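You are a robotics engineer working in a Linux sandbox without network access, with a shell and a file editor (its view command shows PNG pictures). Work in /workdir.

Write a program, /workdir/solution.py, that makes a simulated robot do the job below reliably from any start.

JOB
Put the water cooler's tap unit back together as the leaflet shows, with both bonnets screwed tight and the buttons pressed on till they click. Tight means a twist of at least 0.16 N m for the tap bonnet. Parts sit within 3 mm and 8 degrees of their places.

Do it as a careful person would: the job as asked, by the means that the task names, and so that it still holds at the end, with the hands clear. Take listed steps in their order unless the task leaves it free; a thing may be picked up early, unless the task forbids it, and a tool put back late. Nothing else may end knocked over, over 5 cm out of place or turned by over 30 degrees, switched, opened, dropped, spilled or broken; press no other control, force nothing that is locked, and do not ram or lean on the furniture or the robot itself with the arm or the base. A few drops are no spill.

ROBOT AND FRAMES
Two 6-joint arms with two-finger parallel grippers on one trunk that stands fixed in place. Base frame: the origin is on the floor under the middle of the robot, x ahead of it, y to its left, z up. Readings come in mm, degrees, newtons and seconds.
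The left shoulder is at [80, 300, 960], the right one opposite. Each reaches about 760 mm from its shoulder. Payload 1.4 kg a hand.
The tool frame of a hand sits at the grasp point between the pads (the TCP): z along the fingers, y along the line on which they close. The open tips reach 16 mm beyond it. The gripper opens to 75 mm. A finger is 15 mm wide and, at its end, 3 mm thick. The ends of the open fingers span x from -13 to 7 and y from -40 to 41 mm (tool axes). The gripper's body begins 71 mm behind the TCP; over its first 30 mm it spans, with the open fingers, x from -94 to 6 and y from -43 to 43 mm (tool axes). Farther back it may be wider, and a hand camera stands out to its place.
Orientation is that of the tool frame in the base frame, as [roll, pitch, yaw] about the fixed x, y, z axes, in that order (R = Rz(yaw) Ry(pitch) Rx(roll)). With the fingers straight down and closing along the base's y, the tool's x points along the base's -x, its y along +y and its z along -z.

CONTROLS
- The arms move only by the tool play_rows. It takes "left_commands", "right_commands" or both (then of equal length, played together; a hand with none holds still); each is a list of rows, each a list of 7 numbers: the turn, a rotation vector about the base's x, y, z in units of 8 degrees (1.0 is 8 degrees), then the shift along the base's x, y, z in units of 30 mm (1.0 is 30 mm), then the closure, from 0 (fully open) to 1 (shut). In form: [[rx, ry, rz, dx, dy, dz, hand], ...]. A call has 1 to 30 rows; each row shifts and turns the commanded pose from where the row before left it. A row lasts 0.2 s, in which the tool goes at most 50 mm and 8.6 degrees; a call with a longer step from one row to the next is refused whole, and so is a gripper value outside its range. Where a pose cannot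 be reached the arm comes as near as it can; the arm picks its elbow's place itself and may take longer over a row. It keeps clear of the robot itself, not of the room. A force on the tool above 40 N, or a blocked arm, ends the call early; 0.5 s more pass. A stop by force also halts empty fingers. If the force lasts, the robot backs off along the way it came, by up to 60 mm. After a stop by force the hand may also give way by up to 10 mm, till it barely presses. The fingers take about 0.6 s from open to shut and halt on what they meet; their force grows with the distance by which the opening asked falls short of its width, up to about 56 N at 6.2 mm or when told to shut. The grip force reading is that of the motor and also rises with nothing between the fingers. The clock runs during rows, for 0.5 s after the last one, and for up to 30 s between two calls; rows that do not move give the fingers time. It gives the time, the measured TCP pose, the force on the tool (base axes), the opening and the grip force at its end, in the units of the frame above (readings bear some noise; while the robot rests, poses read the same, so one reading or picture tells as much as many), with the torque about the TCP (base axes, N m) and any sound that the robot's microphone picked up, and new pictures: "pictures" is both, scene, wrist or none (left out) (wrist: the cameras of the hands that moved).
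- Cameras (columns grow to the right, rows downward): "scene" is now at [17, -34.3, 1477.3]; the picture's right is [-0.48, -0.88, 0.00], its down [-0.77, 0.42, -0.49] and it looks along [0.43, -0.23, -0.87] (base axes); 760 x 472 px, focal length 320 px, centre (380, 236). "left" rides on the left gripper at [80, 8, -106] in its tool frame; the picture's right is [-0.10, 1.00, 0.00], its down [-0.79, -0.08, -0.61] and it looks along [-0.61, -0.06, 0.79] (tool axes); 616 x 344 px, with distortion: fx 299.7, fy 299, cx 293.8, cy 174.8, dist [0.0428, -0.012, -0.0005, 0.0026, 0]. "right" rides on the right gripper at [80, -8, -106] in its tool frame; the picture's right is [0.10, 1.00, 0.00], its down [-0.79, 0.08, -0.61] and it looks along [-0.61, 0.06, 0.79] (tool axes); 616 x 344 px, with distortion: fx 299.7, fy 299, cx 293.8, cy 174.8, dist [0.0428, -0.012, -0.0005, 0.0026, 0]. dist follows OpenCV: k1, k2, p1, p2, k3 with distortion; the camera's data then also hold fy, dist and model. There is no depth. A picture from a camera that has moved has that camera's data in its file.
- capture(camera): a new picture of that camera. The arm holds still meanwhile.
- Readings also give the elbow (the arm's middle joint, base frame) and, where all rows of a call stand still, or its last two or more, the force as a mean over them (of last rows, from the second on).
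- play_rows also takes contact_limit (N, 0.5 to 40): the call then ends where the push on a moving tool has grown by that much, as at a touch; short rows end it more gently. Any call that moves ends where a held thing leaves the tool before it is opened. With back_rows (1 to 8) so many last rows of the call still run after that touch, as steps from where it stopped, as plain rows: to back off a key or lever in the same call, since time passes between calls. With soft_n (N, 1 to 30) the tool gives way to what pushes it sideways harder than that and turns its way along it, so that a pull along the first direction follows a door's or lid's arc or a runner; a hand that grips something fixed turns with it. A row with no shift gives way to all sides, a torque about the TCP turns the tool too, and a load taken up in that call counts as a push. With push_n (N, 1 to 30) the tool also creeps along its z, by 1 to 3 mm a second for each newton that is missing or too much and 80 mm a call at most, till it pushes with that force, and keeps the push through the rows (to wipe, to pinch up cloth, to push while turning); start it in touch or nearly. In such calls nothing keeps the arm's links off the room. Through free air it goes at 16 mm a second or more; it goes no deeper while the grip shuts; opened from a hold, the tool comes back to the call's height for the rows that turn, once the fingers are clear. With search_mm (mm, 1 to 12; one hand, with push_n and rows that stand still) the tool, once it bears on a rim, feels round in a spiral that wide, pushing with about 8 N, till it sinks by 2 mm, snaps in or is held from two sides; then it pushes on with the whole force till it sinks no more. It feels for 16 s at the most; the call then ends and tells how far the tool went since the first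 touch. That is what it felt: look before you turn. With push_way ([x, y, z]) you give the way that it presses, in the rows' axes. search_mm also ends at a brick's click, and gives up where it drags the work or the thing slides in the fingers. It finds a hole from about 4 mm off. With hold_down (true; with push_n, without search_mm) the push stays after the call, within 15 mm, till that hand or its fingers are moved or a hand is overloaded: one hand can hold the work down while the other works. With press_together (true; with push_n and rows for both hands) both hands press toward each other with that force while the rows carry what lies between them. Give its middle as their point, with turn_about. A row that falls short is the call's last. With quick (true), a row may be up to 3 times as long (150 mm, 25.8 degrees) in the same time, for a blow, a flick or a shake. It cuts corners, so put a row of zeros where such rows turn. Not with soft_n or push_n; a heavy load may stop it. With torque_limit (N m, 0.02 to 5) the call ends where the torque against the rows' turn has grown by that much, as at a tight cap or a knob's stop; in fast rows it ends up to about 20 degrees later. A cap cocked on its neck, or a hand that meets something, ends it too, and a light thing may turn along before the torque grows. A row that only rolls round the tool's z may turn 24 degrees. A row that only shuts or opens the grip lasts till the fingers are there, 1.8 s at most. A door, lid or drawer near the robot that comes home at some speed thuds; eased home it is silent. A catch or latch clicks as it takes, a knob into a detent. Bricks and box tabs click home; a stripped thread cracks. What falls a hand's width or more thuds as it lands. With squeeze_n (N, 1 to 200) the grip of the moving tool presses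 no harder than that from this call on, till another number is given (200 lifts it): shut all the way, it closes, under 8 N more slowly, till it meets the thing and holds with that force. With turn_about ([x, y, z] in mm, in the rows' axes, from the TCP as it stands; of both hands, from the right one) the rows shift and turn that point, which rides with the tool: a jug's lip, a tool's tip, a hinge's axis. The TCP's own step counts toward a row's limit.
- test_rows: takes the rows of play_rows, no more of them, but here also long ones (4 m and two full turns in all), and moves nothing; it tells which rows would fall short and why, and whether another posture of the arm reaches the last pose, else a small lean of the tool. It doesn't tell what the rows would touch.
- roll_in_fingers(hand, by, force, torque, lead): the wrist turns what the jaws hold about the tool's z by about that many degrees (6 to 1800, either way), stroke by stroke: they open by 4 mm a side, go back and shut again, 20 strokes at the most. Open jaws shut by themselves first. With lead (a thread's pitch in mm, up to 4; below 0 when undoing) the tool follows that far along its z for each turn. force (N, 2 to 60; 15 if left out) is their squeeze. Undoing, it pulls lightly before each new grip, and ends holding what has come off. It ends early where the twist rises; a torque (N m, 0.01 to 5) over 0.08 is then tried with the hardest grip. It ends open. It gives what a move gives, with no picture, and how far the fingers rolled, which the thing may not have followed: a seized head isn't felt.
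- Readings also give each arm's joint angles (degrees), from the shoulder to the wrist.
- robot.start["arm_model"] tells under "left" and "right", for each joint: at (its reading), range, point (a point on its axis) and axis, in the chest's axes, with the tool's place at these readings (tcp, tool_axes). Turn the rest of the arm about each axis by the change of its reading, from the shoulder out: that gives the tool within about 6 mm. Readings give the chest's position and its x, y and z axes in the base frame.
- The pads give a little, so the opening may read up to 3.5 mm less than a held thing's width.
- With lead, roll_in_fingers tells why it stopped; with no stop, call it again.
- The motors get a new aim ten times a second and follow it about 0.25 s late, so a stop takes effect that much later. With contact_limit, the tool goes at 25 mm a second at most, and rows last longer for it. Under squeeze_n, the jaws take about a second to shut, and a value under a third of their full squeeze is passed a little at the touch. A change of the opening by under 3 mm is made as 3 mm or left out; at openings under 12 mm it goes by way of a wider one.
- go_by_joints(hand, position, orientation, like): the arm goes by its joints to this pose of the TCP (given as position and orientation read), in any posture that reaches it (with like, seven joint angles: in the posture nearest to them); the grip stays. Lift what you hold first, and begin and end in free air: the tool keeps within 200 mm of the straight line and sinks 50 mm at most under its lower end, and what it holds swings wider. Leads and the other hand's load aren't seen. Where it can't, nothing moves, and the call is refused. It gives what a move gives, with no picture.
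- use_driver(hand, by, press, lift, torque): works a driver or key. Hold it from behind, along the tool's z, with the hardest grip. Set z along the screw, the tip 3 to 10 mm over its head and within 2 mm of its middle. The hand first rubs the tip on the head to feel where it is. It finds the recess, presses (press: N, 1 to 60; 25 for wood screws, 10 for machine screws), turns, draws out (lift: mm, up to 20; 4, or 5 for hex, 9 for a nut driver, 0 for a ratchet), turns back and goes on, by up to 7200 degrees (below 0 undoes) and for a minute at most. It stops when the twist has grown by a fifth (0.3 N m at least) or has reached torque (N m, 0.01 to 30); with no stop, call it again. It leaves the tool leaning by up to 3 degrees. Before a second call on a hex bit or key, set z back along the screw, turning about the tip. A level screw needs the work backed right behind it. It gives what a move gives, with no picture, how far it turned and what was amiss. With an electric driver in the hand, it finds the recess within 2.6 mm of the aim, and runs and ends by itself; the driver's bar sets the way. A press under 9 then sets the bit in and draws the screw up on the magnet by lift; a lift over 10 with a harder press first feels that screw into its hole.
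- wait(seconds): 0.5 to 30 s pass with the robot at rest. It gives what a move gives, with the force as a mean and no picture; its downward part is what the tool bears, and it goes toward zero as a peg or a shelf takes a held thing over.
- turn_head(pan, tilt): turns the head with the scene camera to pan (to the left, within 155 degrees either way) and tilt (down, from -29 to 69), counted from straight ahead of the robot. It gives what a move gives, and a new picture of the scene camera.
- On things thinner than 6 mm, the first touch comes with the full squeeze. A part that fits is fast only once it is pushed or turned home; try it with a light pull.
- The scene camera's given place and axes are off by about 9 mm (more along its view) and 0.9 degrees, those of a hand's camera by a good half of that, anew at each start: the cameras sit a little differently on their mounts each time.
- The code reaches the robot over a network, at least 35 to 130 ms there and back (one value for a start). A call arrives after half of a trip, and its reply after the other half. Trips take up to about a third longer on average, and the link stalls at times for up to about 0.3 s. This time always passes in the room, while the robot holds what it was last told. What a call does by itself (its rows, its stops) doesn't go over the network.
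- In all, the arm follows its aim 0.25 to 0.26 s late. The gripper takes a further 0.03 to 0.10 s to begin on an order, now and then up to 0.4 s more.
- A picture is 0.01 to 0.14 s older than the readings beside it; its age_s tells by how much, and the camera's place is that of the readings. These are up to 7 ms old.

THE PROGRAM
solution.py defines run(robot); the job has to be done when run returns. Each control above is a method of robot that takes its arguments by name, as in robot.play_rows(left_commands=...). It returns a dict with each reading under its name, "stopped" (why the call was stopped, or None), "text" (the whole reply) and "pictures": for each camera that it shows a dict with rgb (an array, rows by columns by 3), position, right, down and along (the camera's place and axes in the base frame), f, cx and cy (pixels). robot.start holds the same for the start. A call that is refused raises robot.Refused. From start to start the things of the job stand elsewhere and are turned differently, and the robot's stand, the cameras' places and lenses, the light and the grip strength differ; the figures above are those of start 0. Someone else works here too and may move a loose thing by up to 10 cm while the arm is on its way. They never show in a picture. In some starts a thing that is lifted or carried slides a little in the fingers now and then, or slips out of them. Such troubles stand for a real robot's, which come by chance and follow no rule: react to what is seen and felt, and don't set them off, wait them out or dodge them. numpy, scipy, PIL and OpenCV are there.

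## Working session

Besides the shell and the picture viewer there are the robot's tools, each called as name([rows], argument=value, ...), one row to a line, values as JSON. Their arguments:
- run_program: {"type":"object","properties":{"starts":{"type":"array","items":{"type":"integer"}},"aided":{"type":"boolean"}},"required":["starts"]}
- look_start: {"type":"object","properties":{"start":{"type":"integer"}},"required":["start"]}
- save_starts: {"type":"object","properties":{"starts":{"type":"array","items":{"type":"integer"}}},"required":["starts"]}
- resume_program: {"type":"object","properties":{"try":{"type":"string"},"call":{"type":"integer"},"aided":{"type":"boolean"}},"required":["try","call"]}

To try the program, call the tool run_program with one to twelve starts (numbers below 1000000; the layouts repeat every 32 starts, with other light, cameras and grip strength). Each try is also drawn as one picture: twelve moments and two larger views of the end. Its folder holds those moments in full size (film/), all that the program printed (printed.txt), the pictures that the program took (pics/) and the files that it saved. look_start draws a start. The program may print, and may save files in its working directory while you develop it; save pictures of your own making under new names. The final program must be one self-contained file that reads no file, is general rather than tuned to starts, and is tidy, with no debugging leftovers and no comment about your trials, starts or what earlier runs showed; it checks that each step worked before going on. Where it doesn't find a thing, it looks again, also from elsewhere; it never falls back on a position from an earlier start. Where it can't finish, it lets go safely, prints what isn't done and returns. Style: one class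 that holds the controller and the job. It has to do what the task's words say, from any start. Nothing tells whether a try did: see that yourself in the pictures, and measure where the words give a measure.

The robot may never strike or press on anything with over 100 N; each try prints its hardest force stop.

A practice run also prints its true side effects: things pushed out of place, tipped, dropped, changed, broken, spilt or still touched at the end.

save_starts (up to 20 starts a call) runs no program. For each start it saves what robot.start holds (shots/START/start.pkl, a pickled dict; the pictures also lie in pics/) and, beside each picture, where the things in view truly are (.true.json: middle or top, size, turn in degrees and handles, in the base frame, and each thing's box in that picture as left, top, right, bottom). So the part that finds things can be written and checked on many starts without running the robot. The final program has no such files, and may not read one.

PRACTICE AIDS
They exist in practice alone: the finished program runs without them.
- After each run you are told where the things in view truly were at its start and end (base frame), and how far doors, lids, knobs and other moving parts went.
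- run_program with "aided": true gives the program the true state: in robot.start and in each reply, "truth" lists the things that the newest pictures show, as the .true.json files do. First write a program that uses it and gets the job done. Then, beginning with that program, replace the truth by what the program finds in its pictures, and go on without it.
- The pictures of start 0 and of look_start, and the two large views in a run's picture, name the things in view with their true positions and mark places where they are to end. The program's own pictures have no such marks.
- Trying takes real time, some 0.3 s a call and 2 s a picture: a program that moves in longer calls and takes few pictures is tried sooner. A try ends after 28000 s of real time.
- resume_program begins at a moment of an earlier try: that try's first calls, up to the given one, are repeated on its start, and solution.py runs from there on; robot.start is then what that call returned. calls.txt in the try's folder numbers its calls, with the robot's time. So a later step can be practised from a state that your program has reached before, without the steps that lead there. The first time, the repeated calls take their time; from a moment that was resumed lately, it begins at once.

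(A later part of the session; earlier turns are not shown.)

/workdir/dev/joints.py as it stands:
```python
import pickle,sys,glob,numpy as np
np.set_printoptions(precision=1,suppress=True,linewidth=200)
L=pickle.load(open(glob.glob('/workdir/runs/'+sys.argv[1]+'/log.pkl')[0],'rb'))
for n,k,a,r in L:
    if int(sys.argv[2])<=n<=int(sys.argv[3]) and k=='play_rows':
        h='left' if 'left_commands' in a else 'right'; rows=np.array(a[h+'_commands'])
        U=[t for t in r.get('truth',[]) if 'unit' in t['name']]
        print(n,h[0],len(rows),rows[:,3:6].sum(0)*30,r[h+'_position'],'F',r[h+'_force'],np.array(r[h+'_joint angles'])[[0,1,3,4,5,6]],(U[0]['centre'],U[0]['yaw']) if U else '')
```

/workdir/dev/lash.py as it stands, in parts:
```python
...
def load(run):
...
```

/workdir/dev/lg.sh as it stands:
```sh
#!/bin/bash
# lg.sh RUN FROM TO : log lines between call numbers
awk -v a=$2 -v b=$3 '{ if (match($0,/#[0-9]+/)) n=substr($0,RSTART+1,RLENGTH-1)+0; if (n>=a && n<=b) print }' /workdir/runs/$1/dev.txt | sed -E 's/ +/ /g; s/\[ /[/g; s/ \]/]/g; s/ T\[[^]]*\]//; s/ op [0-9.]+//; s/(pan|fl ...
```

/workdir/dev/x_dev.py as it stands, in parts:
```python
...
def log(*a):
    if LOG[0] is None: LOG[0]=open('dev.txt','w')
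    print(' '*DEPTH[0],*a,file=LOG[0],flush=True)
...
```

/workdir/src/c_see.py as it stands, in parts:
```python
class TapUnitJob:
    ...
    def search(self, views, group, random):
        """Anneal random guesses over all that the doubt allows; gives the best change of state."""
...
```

View /tmp/a.png

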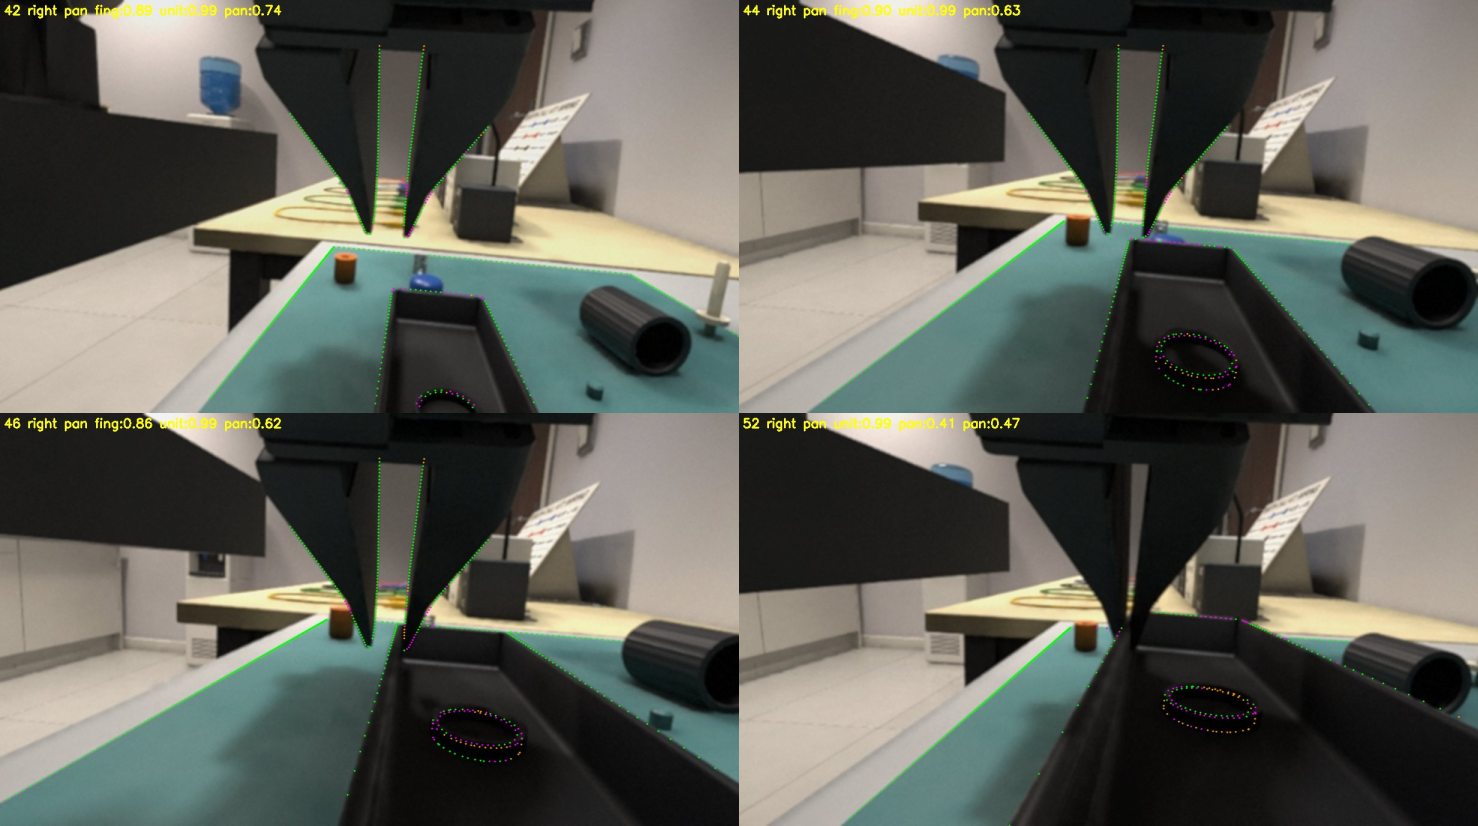

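```bash
cd /workdir && bash dev/lg.sh 038_start20 58 76 150; python3 dev/joints.py 038_start20 66 75; for d in runs/03[1-8]*; do [ -f $d/dev.txt ] && grep -hE "HOME (pan|grille|float)" $d/dev.txt | sed -E 's/ +/ /g; s/ pan@.*//; s/behind/b/; s/above/a/' | tr '\n' ';' | cut -c1-420; echo; done
```

```text
 #58 L un90 pa43 pa45 R un95 pa51 pa49 @right [2.2 -3.1 38.5] ax[-17.7 2.7] y0.8 d[1. 2.5 0.9] t18
 settle 2 [-0.1 0.4 0.2 -0.8 0.3 -1.2] 
 > slot_in #60
 nudge #61 [-0.2 0.1 -0.1 0.6 -0.7 -2.7] h 8.4 F[0.1 0.1 -1.3]
 nudge #62 [0.2 0.2 0.3 -0.6 0.9 -0.1] h 4.0 F[-0.7 0.1 0.8]
 nudge #63 [-0. 0.1 0. 0.1 0.1 -1.] h 0.4 F[-0.1 -0.4 -0.3]
 nudge #64 [-0.5 -0.4 0.5 -1.7 1.7 -0.9] h -0.1 F[0. 0. -0.2]
 settle 1 [0.1 0.5 0.1 0.5 -0.3 -0.4] 
 nudge #66 [1. 0.5 0.1 0.7 -0.6 -0.5] h -0.5 F[1.3 0.4 -1.1]
 settle 1 [0.1 -0.4 0.1 0.5 -0.8 -1.6] 
 nudge #68 [0.9 1.2 0.2 -0.6 -0.6 -0.6] h -0.4 F[-0.2 0.5 1.]
 settle 1 [0.4 0.8 0.4 -1.7 -1. -2.1] FAIL
 > tuck #70
 #72 L un91 pa51 pa45 R un96 pa48 pa52 @right [2.2 2.5 22.8] ax[-18.6 0.1] y0.1 d[0.8 2.5 1.2] t19
 settle 2 [0. 0.2 -0.1 -2.8 -3.2 -3.1] FAIL
 #76 L un89 pa47 pa55 R un97 pa50 pa51 @right [-0.9 1.9 25.5] ax[-18. 0.] y-0.2 d[0.8 2.9 0.9] t18
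 NOTHOME pan behind [0.5 -0.] above [4.5 4.4] 
66 r 1 [ 0.1 -0.1  0.6] [400.4, 129.6, 794.3] F [1.3, 0.4, -1.1] [ 49.8  43.9 102.2 -14.3  74.1 -41.7] ([460.0, 80.0, 829.0], -90.0)
67 r 1 [ 3.2 -4.  -8.1] [402.7, 127.7, 794.2] F [-0.4, -0.2, 0.2] [ 49.   44.  102.3 -14.7  72.7 -41.2] ([460.0, 80.0, 829.0], -90.0)
68 r 1 [-2.7 -0.1  4.1] [402.8, 126.6, 792.3] F [-0.2, 0.5, 1.0] [ 49.   44.  104.9 -19.5  73.1 -41.2] ([460.0, 80.0, 829.0], -90.0)
69 r 1 [ 2.7 -0.5  2.1] [404.0, 126.7, 793.3] F [-1.0, 0.3, 1.7] [ 48.8  44.  104.9 -19.8  72.6 -40.8] ([460.0, 80.0, 829.0], -90.0)
70 r 2 [0.4 1.6 0.9] [404.0, 126.8, 793.4] F [-0.2, 0.0, -0.8] [ 48.9  44.  104.9 -19.7  72.8 -40.9] ([460.0, 80.0, 829.0], -90.0)
73 r 2 [-7.3 -0.7  6.1] [399.4, 127.7, 796.8] F [0.7, 1.3, -1.0] [ 49.1  43.2 105.2 -18.9  72.5 -40.2] ([460.0, 80.0, 829.0], -90.0)
74 r 2 [-1.6 -2.6 -8.5] [399.2, 127.2, 795.6] F [1.7, 2.7, -0.8] [ 49.2  43.3 105.4 -19.4  72.7 -40.1] ([460.0, 80.0, 829.0], -90.0)
 HOME pan b [ 0.3 -0.1] a [0.4 0. ] ; HOME float b [-0.3 -0.7] a [0.4 0.4]; NOTHOME grille b [-1.2 -1.4] a [2.1 5.3]; HOME grille b [-0.3 -1. ] a [-0.1 3.7];

 NOTHOME pan b [-0.2 -0. ] a [4.4 2.8] ; HOME pan b [ 0.3 -0. ] a [1.9 2.2] ; HOME float b [0.2 0.5] a [-0.2 -0.1]; NOTHOME grille b [-0.7 -0.3] a [7.2 3.1]; NOTHOME grille b [-1.3 -2.3] a [6.5 5.4]; NOTHOME grille b [-3. -2.] a [4.1 4.1]; HOME grille b [-0.8 -1.1] a [2.7 3. ];

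 HOME pan b [0.1 0.7] a [1.2 1.3] ; HOME float b [0.3 0.6] a [0.5 0.5]; NOTHOME grille b [1.9 0.9] a [3.9 2.4]; NOTHOME grille b [ 0.6 -0.1] a [4.8 3.6]; NOTHOME grille b [1.7 0.3] a [3.7 2.8]; NOTHOME grille b [-0.3 -1. ] a [3.1 5. ]; NOTHOME grille b [1.5 0.5] a [3.8 3.7]; NOTHOME grille b [0.6 0.5] a [3.6 5.8]; NOTHOME grille b [ 1.6 -0.4] a [4.7 4. ]; NOTHOME grille b [-1.5 -2.2] a [6.6 4.6];

 NOTHOME pan b [-2.7 -3. ] a [5.8 6.9] ; NOTHOME pan b [-0.4 -0.3] a [3.2 4.7] ; NOTHOME pan b [-0.6 -1.9] a [5.2 8. ] ; NOTHOME pan b [ 0.7 -0.1] a [1.2 5.5] ;

 NOTHOME pan b [-0.2 1.2] a [2.2 1. ] ; HOME pan b [-0.3 -0. ] a [2.1 3.3] ; HOME float b [-0.9 -1.1] a [0.9 0.9]; NOTHOME grille b [ 0.4 -1.7] a [3.5 4.8]; NOTHOME grille b [ 3.5 -1.4] a [5.2 4.3]; NOTHOME grille b [ 2.2 -0.2] a [2.6 3.6]; NOTHOME grille b [ 2.6 -0.7] a [6.2 4.1];

 HOME pan b [-0.6 -0.4] a [0.2 0.4] ; HOME float b [-1. -1.2] a [ 0.1 -0. ]; HOME grille b [ 0.7 -0.2] a [2.9 2.6];

 NOTHOME pan b [1.1 0.9] a [6.6 5.7] ; HOME pan b [0.3 1.1] a [1.3 1.6] ; NOTHOME float b [-0.8 -0.6] a [2.8 2.6]; NOTHOME float b [-0.4 -0.1] a [3.2 3. ]; NOTHOME float b [-0.5 -0.2] a [3.1 2.9]; NOTHOME float b [-0.4 -0.6] a [2. 1.7]; HOME float b [-0.1 0.1] a [0.8 0.8]; HOME grille b [0.7 1. ] a [3.8 3.2];

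 NOTHOME pan b [-0.1 -0.1] a [5.9 5.4] ; NOTHOME pan b [-0.2 -0.7] a [5.2 5.3] ; NOTHOME pan b [1.6 0.6] a [0.7 1.6] ; HOME pan b [0.6 0.4] a [1.8 3.1] ; HOME float b [ 0. -0.2] a [-0.7 -0.8];

 HOME pan b [0.1 0.9] a [1.8 1.8] ; HOME float b [0. 0.2] a [0.8 0.9]; HOME grille b [0.7 0.9] a [1.9 0.7];


 HOME pan b [-2.1 -0.6] a [1.4 1.4] ; HOME float b [-0.3 -0.4] a [-0.1 -0.1]; HOME grille b [0.4 0.1] a [1.5 2. ];

 NOTHOME pan b [-2.6 -0.7] a [7. 3.] ; HOME pan b [ 0.6 -0.2] a [3.5 0.4] ; HOME float b [-1.4 -1.5] a [0.7 0.6]; NOTHOME grille b [2.1 0.5] a [2.1 1.8]; NOTHOME grille b [-0.5 -0.4] a [4.6 3.9]; HOME grille b [-0.1 0. ] a [3.5 2.9];

 NOTHOME pan b [-1.5 -0.9] a [5.4 2.2] ; NOTHOME pan b [-1.5 -0.9] a [5.3 2.6] ; HOME pan b [-1. -0.7] a [1.9 1.9] ; HOME float b [-0.5 -0.5] a [-0.3 -0.3]; NOTHOME grille b [ 1.2 -0.3] a [4.8 3.4]; NOTHOME grille b [0.3 0.1] a [4.8 3.5]; NOTHOME grille b [1.8 0.8] a [3.9 3.1]; NOTHOME grille b [2.4 1.7] a [1.5 1.2]; NOTHOME grille b [1.3 3.7] a [ 3.7 -0.8]; NOTHOME grille b [0.2 1. ] a [4. 4.1]; NOTHOME grille b [-0

 HOME pan b [-0.5 0. ] a [2.5 1.5] ; HOME float b [0.7 0.9] a [0.1 0.2]; NOTHOME grille b [1.4 2.1] a [2.9 3.5]; NOTHOME grille b [1.2 1.6] a [3.1 3.1]; NOTHOME grille b [2.1 2.6] a [1.7 1.8]; NOTHOME grille b [1.5 1.5] a [2.7 4. ]; NOTHOME grille b [0.8 1.8] a [3.2 3.1]; NOTHOME grille b [1.9 3. ] a [1.7 1.7]; NOTHOME grille b [2.3 3.3] a [1.3 2.3]; NOTHOME grille b [1.7 2.7] a [2.4 2.9]; NOTHOME grille b [2.5 1.6] 

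 HOME pan b [-1.8 0.1] a [1.2 0.6] ; HOME float b [0.3 0.5] a [0.7 0.8]; HOME grille b [0.6 0.4] a [2.9 3. ];

 NOTHOME pan b [2.6 2.3] a [0.9 0.9] ; NOTHOME pan b [0.7 1.5] a [3.5 2.7] ; NOTHOME pan b [-1.4 -1.4] a [3.8 3.6] ; NOTHOME pan b [2.6 2.2] a [1.6 1.1] ; NOTHOME pan b [2.3 2.4] a [2. 2.2] ; NOTHOME pan b [1.8 2.9] a [1.3 0.5] ; NOTHOME pan b [2.1 2.2] a [0.9 0.6] ; NOTHOME pan b [2. 2.2] a [1.9 1.4] ; NOTHOME pan b [-1.9 -0.1] a [5. 1.1] ; HOME pan b [-1. 0.1] a [3.5 0.5] ; HOME float b [0.4 0.1] a [0.8 0.7]; HOME 

 HOME pan b [-0.4 -0.4] a [-0. 1.1] ; HOME float b [-0.3 -0.3] a [-0.2 -0.2]; HOME grille b [2.4 1.1] a [1.1 1. ];

 HOME pan b [ 0. -0.5] a [0.8 2. ] ; NOTHOME grille b [-1.6 -1.1] a [4.7 3.5]; HOME grille b [1.3 0.7] a [1.9 1.7];

 NOTHOME pan b [3.2 3.1] a [1.3 2.1] ; NOTHOME pan b [-2.6 -0.5] a [5.2 2.6] ; NOTHOME pan b [-0.8 -0. ] a [4.1 1.7] ; NOTHOME pan b [-0.8 0.1] a [4.1 3. ] ; HOME pan b [-1.1 -0.4] a [2. 2.9] ; NOTHOME float b [1. 1.1] a [2. 2.2]; HOME float b [0.9 1. ] a [-0.3 -0.2]; NOTHOME grille b [5.2 5.4] a [4.2 4.5]; NOTHOME grille b [5.1 5.4] a [4.1 5.6]; HOME grille b [-1.1 -0.4] a [3.8 2.7];

 HOME pan b [-0.9 -0.5] a [1.7 1.7] ; HOME float b [0.6 0.5] a [-0.3 -0.4]; HOME grille b [1.9 0.8] a [1.4 1.3];




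 HOME pan b [ 0.2 -0.7] a [2.3 2.3] ; NOTHOME float b [0.2 0.4] a [2.1 2.3]; HOME float b [0.4 0.4] a [1.7 1.7]; NOTHOME grille b [1.5 1.2] a [4.3 3.3]; HOME grille b [1.3 1. ] a [3.9 3.4];

 HOME pan b [-0.3 0.7] a [1. 0.6] ; HOME float b [0.4 0.5] a [-0.6 -0.6]; HOME grille b [2.2 1.3] a [1.4 0.9];

 HOME pan b [ 0.1 -0.2] a [1.9 0.7] ; NOTHOME float b [-2.3 -2.5] a [4.8 4.7]; HOME float b [1. 0.7] a [-0.1 -0.2]; HOME grille b [1.3 0.3] a [2.7 3.1];

 NOTHOME pan b [-0.6 1.1] a [4.5 2.6] ;

 NOTHOME pan b [ 0.5 -0. ] a [4.5 4.4] ; NOTHOME pan b [0.1 0.2] a [5.2 3.1] ; NOTHOME pan b [0.1 0.9] a [3.9 3.4] ; NOTHOME pan b [-0.7 -0.5] a [4.7 3.4] ; HOME pan b [0.8 0.1] a [-0.7 0.6] ; HOME float b [1.1 1.3] a [0.6 0.5]; HOME grille b [0.4 1.1] a [1.9 1.5];
```

```bash
cd /workdir && cat > /tmp/slips.py <<'E'
import glob,pickle,re,numpy as np
for d in sorted(glob.glob('/workdir/runs/03*')):
    try: L=pickle.load(open(d+'/log.pkl','rb'))
    except Exception: continue
    for i,(n,k,a,r) in enumerate(L):
        if r.get('stopped') and re.search('left the|leav|slip',str(r['stopped'])):
            h='left' if 'left_commands' in a else 'right'
            print(d[-12:],n,[ (x[3].get(h+'_opening'),x[3].get(h+'_finger_force')) for x in L[i-1:i+4] if h+'_opening' in x[3]])
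E
python3 /tmp/slips.py; bash dev/lg.sh 038_start20 525 540 150;  bash dev/lg.sh 038_start20 780 795 150
```

```text
/031_start64 425 [(0.0, 43.5), (0.0, 43.2), (0.0, 43.1), (0.0, 43.3)]
/031_start68 661 [(57.1, 51.8), (0.0, 35.3), (0.0, 35.6), (0.0, 35.6), (74.6, 0.0)]
/032_start68 185 [(0.0, 40.3), (0.0, 40.3), (0.0, 40.7), (0.0, 40.3)]
/033_start71 56 [(0.0, 39.1), (0.0, 39.5), (0.0, 39.1), (0.0, 38.9)]
/033_start71 217 [(0.0, 34.5), (0.0, 34.3), (0.0, 34.3), (0.0, 34.8)]
/033_start71 248 [(57.2, 50.8), (0.0, 39.4), (0.0, 39.5), (0.0, 39.2), (0.0, 39.8)]
/033_start89 706 [(57.2, 52.1), (2.0, 0.0), (0.0, 40.1), (65.9, 0.0), (66.1, 0.1)]
/033_start89 1003 [(0.0, 35.0), (0.0, 35.7), (0.0, 35.6), (0.0, 34.9)]
034_start105 203 [(0.0, 7.5), (0.0, 39.9), (0.0, 39.8), (0.0, 40.1)]
034_start105 1352 [(0.0, 40.4), (0.0, 39.8), (0.0, 39.8), (0.0, 40.5)]
/034_start97 1693 [(0.0, 46.1), (0.0, 45.6), (0.0, 46.5), (0.0, 45.9)]
/034_start97 3147 [(0.0, 42.7), (0.0, 42.6), (0.0, 42.3), (0.0, 42.8)]
/034_start97 3205 [(24.3, 59.5), (0.0, 46.1), (0.0, 46.2), (0.0, 46.2), (0.0, 46.1)]
/038_start16 1103 [(0.0, 39.3), (0.0, 39.8), (0.0, 39.2), (0.0, 39.7)]
/038_start19 129 [(2.6, 0.0), (0.0, 38.3), (0.0, 38.0)]
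 > take #526
 #530 R un99 se92 @mat [-193.4 279.7 0.1] ax[0. 0.] y0.3 d[0.2 2.3 0.] t0
 settle 3 [0.1 0.1 -0.4 1.6 4. 5.5] FAIL
 #535 R un99 se82 @mat [-193.1 279.7 0.3] ax[0. 0.] y0.2 d[0.4 2.3 0.2] t0
 settle 2 [-0.3 0.1 -0.1 1.5 5.3 8.7] FAIL
 TROUBLE #538 the hand did not reach the seal
 PLAN seal -1 left grasp 4 lean 35 rating 21.0 to [0. -52.1 166.] [0. 0. 1.] 1s
 #781 L un81 pl90 sp48 R un83 pl78 sp86 @unit [0.3 53.3 192.2] ax[0.8 1.5] y-0.0 d[1. 0.5 0.7] t0
 INSTALLED spring 1
 CHECKPOINT spring-1 call 781 t 1100.1 cpu 118
 PLAN spring -1 left grasp 5 lean 42 rating 20.2 to [0. -52.1 192.] [0. 0. 1.] 1s
 > take #783
 #786 L un77 sp89 @mat [-131.4 317. 0.2] ax[0. 0.] y0.2 d[-0.4 1.7 0.8] t0
 #788 L un76 sp59 sp81 @mat [-134.9 317.3 0.1] ax[0. 0.] y1.3 d[-3.7 2. 0.7] t0
 settle 1 [0.3 0.3 0.3 -0.9 -1.4 -0.5] 
 #791 L un76 sp49 sp66 @mat [-135.6 316.8 0.] ax[0. 0.] y23.7 d[-4.4 1.7 0.6] t0
 settle 2 [5.8 3.8 4.3 -4.8 -2.3 -8.9] FAIL
 TROUBLE #793 the hand did not reach the spring
 PLAN spring -1 left grasp 5 lean 42 rating 20.2 to [0. -52.1 192.] [0. 0. 1.] 1s
```

```bash
cd /workdir && python3 dev/joints.py 038_start20 527 543 | cut -c1-130; python3 dev/joints.py 038_start20 784 800 | cut -c1-130; cat dev/joints.py; bash dev/lg.sh 038_start20 538 556 150;  bash dev/lg.sh 038_start20 793 812 150
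```

```text
527 r 2 [0. 0. 0.] [299.5, -499.9, 1043.5] F [1.0, 0.0, -0.1] [-40.    3.1  86.4  72.3  89.7   0.1] 
528 r 30 [210.1 312.4 357.6] [501.4, -186.2, 1404.4] F [-1.0, -1.0, -1.5] [ 6.2 -0.1 67.   5.  65.4 -6.2] 
529 r 28 [-280.5  509.1 -569.1] [226.3, 321.6, 839.5] F [-0.9, -1.9, 0.9] [74.1 55.7 70.7 -1.7 85.8 -2.7] ([460.0, 80.0, 829.0], -
531 r 8 [  0.8  22.4 -37.7] [227.3, 346.6, 805.4] F [-0.3, -2.8, 0.8] [74.5 65.4 60.1 -1.2 85.4 -2.6] 
532 r 3 [ 5.5  6.2 14.7] [230.7, 349.5, 809.3] F [0.5, 0.7, -0.3] [74.4 65.3 60.4 -2.8 85.9 -2.7] 
533 r 2 [ 0.2 -0.5  0.8] [230.9, 349.5, 809.3] F [-0.8, -1.9, 0.1] [74.3 65.3 60.4 -2.8 85.6 -2.4] 
534 r 2 [1.5 0.7 1.5] [231.7, 349.5, 809.8] F [-0.6, -2.4, 0.1] [74.3 65.3 60.4 -2.9 85.5 -3. ] 
536 r 4 [  1.2   7.2 -28.8] [234.0, 359.1, 795.0] F [-1.0, -0.2, 0.4] [74.4 69.9 54.3 -1.2 85.8 -2.5] 
537 r 1 [ 0.3 -2.  -6. ] [234.0, 358.7, 790.0] F [0.5, 1.0, -0.8] [74.3 70.  55.7 -3.3 85.8 -2.5] 
538 r 2 [ 1.2  4.  13.5] [233.8, 358.2, 788.3] F [-0.9, -1.0, 0.3] [74.3 70.  56.2 -4.  85.8 -2.5] 
539 r 8 [ -3.8 -29.8  31.6] [228.5, 330.4, 814.0] F [0.1, -0.7, -1.2] [74.1 60.3 68.2 -4.4 85.6 -2.5] 
540 r 30 [ 270.8 -352.   646.9] [507.2, -15.2, 1468.2] F [-0.2, -0.2, -1.5] [ 38.4  22.8  41.   -9.9 104.8 -17. ] 
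541 r 30 [   4.4 -416.6 -193.5] [507.9, -438.0, 1278.8] F [1.2, 0.7, 1.4] [-12.5   3.7  65.2  32.4 100.3 -11. ] 
542 r 13 [-213.4  -57.9 -248.6] [295.1, -495.4, 1030.6] F [-0.8, 0.0, 0.2] [-40.    4.8  87.2  73.7  89.7   0.4] 
543 l 2 [0. 0. 0.] [293.8, 498.2, 1032.8] F [0.4, -0.6, -0.3] [-40.1   2.9  89.   71.6  90.4   0.1] 
784 l 2 [0. 0. 0.] [295.4, 498.0, 1033.4] F [0.6, -0.3, -0.2] [-40.    3.7  88.   72.4  90.1   0.2] 
785 l 23 [ -12.2  -73.8 -195.5] [282.2, 426.5, 838.0] F [0.3, 1.6, -0.8] [-46.2  -4.8 148.4  19.9  50.5 -74.3] 
787 l 8 [  9.9 -12.8 -49.9] [294.5, 414.5, 792.2] F [-0.3, 0.3, 1.1] [-41.9   6.2 152.9   2.2  51.4 -69.5] 
789 l 4 [  4.5  -2.7 -18.9] [297.8, 412.8, 772.6] F [-0.1, 0.6, 1.2] [-40.9  11.8 154.6  -6.5  52.  -67.4] 
790 l 1 [5.3 2.  5.1] [299.8, 414.4, 774.2] F [-0.8, -0.9, 0.7] [-41.2  11.8 154.4  -6.8  51.5 -67.1] 
792 l 4 [-1.3 -4.2 -1.1] [304.5, 411.5, 777.3] F [-0.1, 1.8, 1.5] [-41.1  11.6 162.3 -27.9  52.9 -42.5] 
793 l 3 [-1.8 -2.3 -5.9] [304.5, 411.5, 777.3] F [0.8, 1.1, 0.8] [-41.1  11.6 162.3 -27.9  52.9 -42.5] 
794 l 8 [-18.1   6.6  44. ] [304.4, 411.7, 777.4] F [1.6, 1.7, -0.8] [-41.2  11.5 162.3 -27.9  52.9 -42.5] 
795 l 30 [ 41.7  78.2 253.4] [340.9, 488.0, 1028.6] F [0.4, 0.0, -0.3] [-41.   -4.7 102.1  50.9  74.3  -3.2] 
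796 l 7 [-49.9   5.7   4.2] [291.7, 491.8, 1032.0] F [-0.6, 0.1, -0.3] [-39.8   1.9  90.1  71.7  90.2   2.3] 
797 l 2 [0. 0. 0.] [291.8, 491.8, 1032.1] F [-0.6, 0.3, -0.1] [-39.8   1.9  90.1  71.7  90.1   2.3] 
798 l 29 [   7.1 -134.3 -195. ] [299.7, 357.6, 836.5] F [0.3, 0.2, 1.5] [  4.7  -5.3 149.4  20.8 130.9  72.4] 
800 l 8 [  2.3  22.3 -47.4] [303.7, 380.0, 792.5] F [-0.5, -0.9, 0.8] [ -0.6   6.2 153.8   0.7 130.3  63. ] 
import pickle,sys,glob,numpy as np
np.set_printoptions(precision=1,suppress=True,linewidth=200)
L=pickle.load(open(glob.glob('/workdir/runs/'+sys.argv[1]+'/log.pkl')[0],'rb'))
for n,k,a,r in L:
    if int(sys.argv[2])<=n<=int(sys.argv[3]) and k=='play_rows':
        h='left' if 'left_commands' in a else 'right'; rows=np.array(a[h+'_commands'])
        U=[t for t in r.get('truth',[]) if 'unit' in t['name']]
        print(n,h[0],len(rows),rows[:,3:6].sum(0)*30,r[h+'_position'],'F',r[h+'_force'],np.array(r[h+'_joint angles'])[[0,1,3,4,5,6]],(U[0]['centre'],U[0]['yaw']) if U else '')
 TROUBLE #538 the hand did not reach the seal
 PLAN seal -1 left grasp 4 lean 35 rating 21.0 to [0. -52.1 166.] [0. 0. 1.] 1s
 > take #542
 #546 L un99 se88 @mat [-193.5 278.5 0.4] ax[0. 0.] y0.3 d[0. 1.1 0.3] t0
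 #548 L un99 se93 @mat [-193.6 278.4 0.4] ax[0. 0.] y0.1 d[-0.1 1.1 0.3] t0
 #550 L un99 se97 @mat [-193.6 278.4 0.3] ax[0. 0.] y0.1 d[-0.1 1. 0.2] t0
 settle 3 [-0.7 -0.5 -0.6 -0.3 -0. -0.6] 
 TROUBLE #793 the hand did not reach the spring
 PLAN spring -1 left grasp 5 lean 42 rating 20.2 to [0. -52.1 192.] [0. 0. 1.] 1s
 > take #796
 #799 L un99 sp48 sp86 @mat [-131.3 316.8 0.] ax[0. 0.] y22.1 d[-0. 1.6 0.6] t0
 settle 5 [-0.2 0.3 0. 0.6 -0.2 -0.1] 
 #806 L un99 sp81 @mat [-131.2 316.9 -0.] ax[0. 0.] y17.0 d[0. 1.7 0.5] t0
 settle 1 [-0.3 0.2 -0. -0.4 -1.4 -0.1] 
 #809 L un99 sp71 @mat [-131.2 317.1 -0.1] ax[0. 0.] y18.1 d[0.1 1.9 0.5] t0
 settle 3 [0.1 0.3 0.3 -0.2 0.4 -0.6] 
```

```bash
cd /workdir && cat > /tmp/t.py <<'E'
import glob,pickle,numpy as np
np.set_printoptions(precision=0,suppress=True,linewidth=200)
H=[]
for d in sorted(glob.glob('/workdir/runs/03[3-8]*')):
    try: L=pickle.load(open(d+'/lags.pkl','rb'))
    except Exception: continue
    last=-9
    for e in L:
        dev=np.degrees(e['aim']-e['q']); H.append(np.degrees(e['q']))
        if e['done'] and e['learn'] and np.nanmax(abs(dev))>3.2:
            if e['n']>last+6: print(d[-11:],e['n'],e['hand'][0],'aim',np.degrees(e['aim']),'dev',dev)
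            last=e['n']
H=np.array(H); print(len(H),[(t,(H[:,2]>t).sum()) for t in (130,140,145,150,155,160)]); print(H[H[:,2]>150][::12])
E
python3 /tmp/t.py
```

```text
034_start97 2386 l aim [-35.  46.  27.  78.   4.   7.] dev [-0.  5. -8.  4. -0. -1.]
034_start97 2399 l aim [-31.  36.  39.  69.  12.  -7.] dev [-1.  3. -4.  1. -1. -1.]
034_start97 3123 l aim [-62.  77.  40.  12.   0.   1.] dev [-0.  3. -5.  3. -0. -1.]
034_start97 3133 l aim [-59.  70.  52.   3.  20.  16.] dev [-0.  2. -4.  2. -1. -1.]
034_start97 3761 r aim [37. 25. 80. 25. -1. -2.] dev [ 0. -1. -2. -3.  1.  1.]
034_start97 3814 r aim [  6.  32. 121. -24.   2.  -2.] dev [ 2. -7.  5. -9.  1.  2.]
034_start99 568 l aim [-27.  54.  27.  56.  -2.  -4.] dev [ 0.  3. -5.  3.  0. -0.]
034_start99 824 l aim [-7. 57. 44. 44. 78. 56.] dev [ 0.  3. -4.  3.  1.  0.]
9718 [(130, np.int64(691)), (140, np.int64(318)), (145, np.int64(161)), (150, np.int64(112)), (155, np.int64(24)), (160, np.int64(11))]
[[-42.  -5. 151.  16. -43. -61.]
 [  5.   9. 151. -21.   4.   5.]
 [  0.  16. 152. -29.   2.  -2.]
 [ 24.   2. 153. -21.   4.   8.]
 [-35.   6. 153. -25.  -1.   1.]
 [-29.  20. 161. -49. -27. -23.]
 [ 39.  21. 151. -34.  -8.  -4.]
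 [ 42.   6. 153.   2.  39.  70.]
 [  4.  11. 157. -14. -38. -53.]
 [ -5.  13. 154.  -7. -32. -58.]]
```

```bash
cd /workdir && cat > /tmp/t.py <<'E'
import glob,pickle,numpy as np,collections
M=collections.defaultdict(list)
for d in sorted(glob.glob('/workdir/runs/03[3-8]*')):
    try: L=pickle.load(open(d+'/log.pkl','rb'))
    except Exception: continue
    sq={}
    for n,k,a,r in L:
        if k!='play_rows': continue
        h='left' if 'left_commands' in a else 'right'
        if 'squeeze_n' in a: sq[h]=a['squeeze_n']
        if a[h+'_commands'][-1][6]==1 and r[h+'_opening']>.9: M[sq.get(h),int(round(r[h+'_opening']/3))*3,'squeeze_n' in a].append((r[h+'_finger_force'],r[h+'_opening']))
for k in sorted(M): v=np.array(M[k]); print(k,len(v),np.percentile(v[:,0],[0,2,50,100]).round(1),v[:,1].min(),v[:,1].max())
E
python3 /tmp/t.py
```

```text
(12, 12, False) 894 [ 7.   7.5 13.4 20.7] 11.9 12.8
(12, 12, True) 33 [ 7.8  7.8 13.6 20.4] 11.9 12.8
(20, 9, False) 419 [16.  16.3 31.1 41.8] 8.4 8.8
(20, 9, True) 15 [16.6 16.7 30.7 41.9] 8.5 8.8
(20, 15, False) 598 [15.3 15.6 16.7 20.1] 15.4 16.3
(20, 15, True) 28 [15.6 15.7 16.9 19.2] 15.4 16.3
(25, 6, False) 883 [20.5 21.5 25.8 29.1] 5.6 6.1
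(25, 6, True) 32 [21.3 22.  26.2 29. ] 5.6 6.1
(200, 3, False) 922 [ 0.  50.8 56.1 60.9] 2.0 2.6
(200, 3, True) 25 [51.2 51.3 55.5 60.4] 2.1 2.4
(200, 24, False) 936 [50.4 50.7 59.6 60.9] 24.3 24.9
(200, 24, True) 32 [50.8 50.8 55.5 60.6] 24.3 24.9
(200, 33, False) 3454 [49.9 50.6 54.9 60.9] 32.9 34.1
(200, 33, True) 375 [50.2 50.6 55.  60.5] 32.9 34.1
(200, 45, False) 73 [51.3 51.5 55.  60.3] 45.0 45.3
(200, 45, True) 7 [51.8 51.8 55.1 60.4] 45.0 45.3
(200, 57, False) 1538 [49.7 50.5 52.2 60.8] 57.0 57.4
(200, 57, True) 38 [50.7 51.1 52.3 60.3] 57.0 57.4
```

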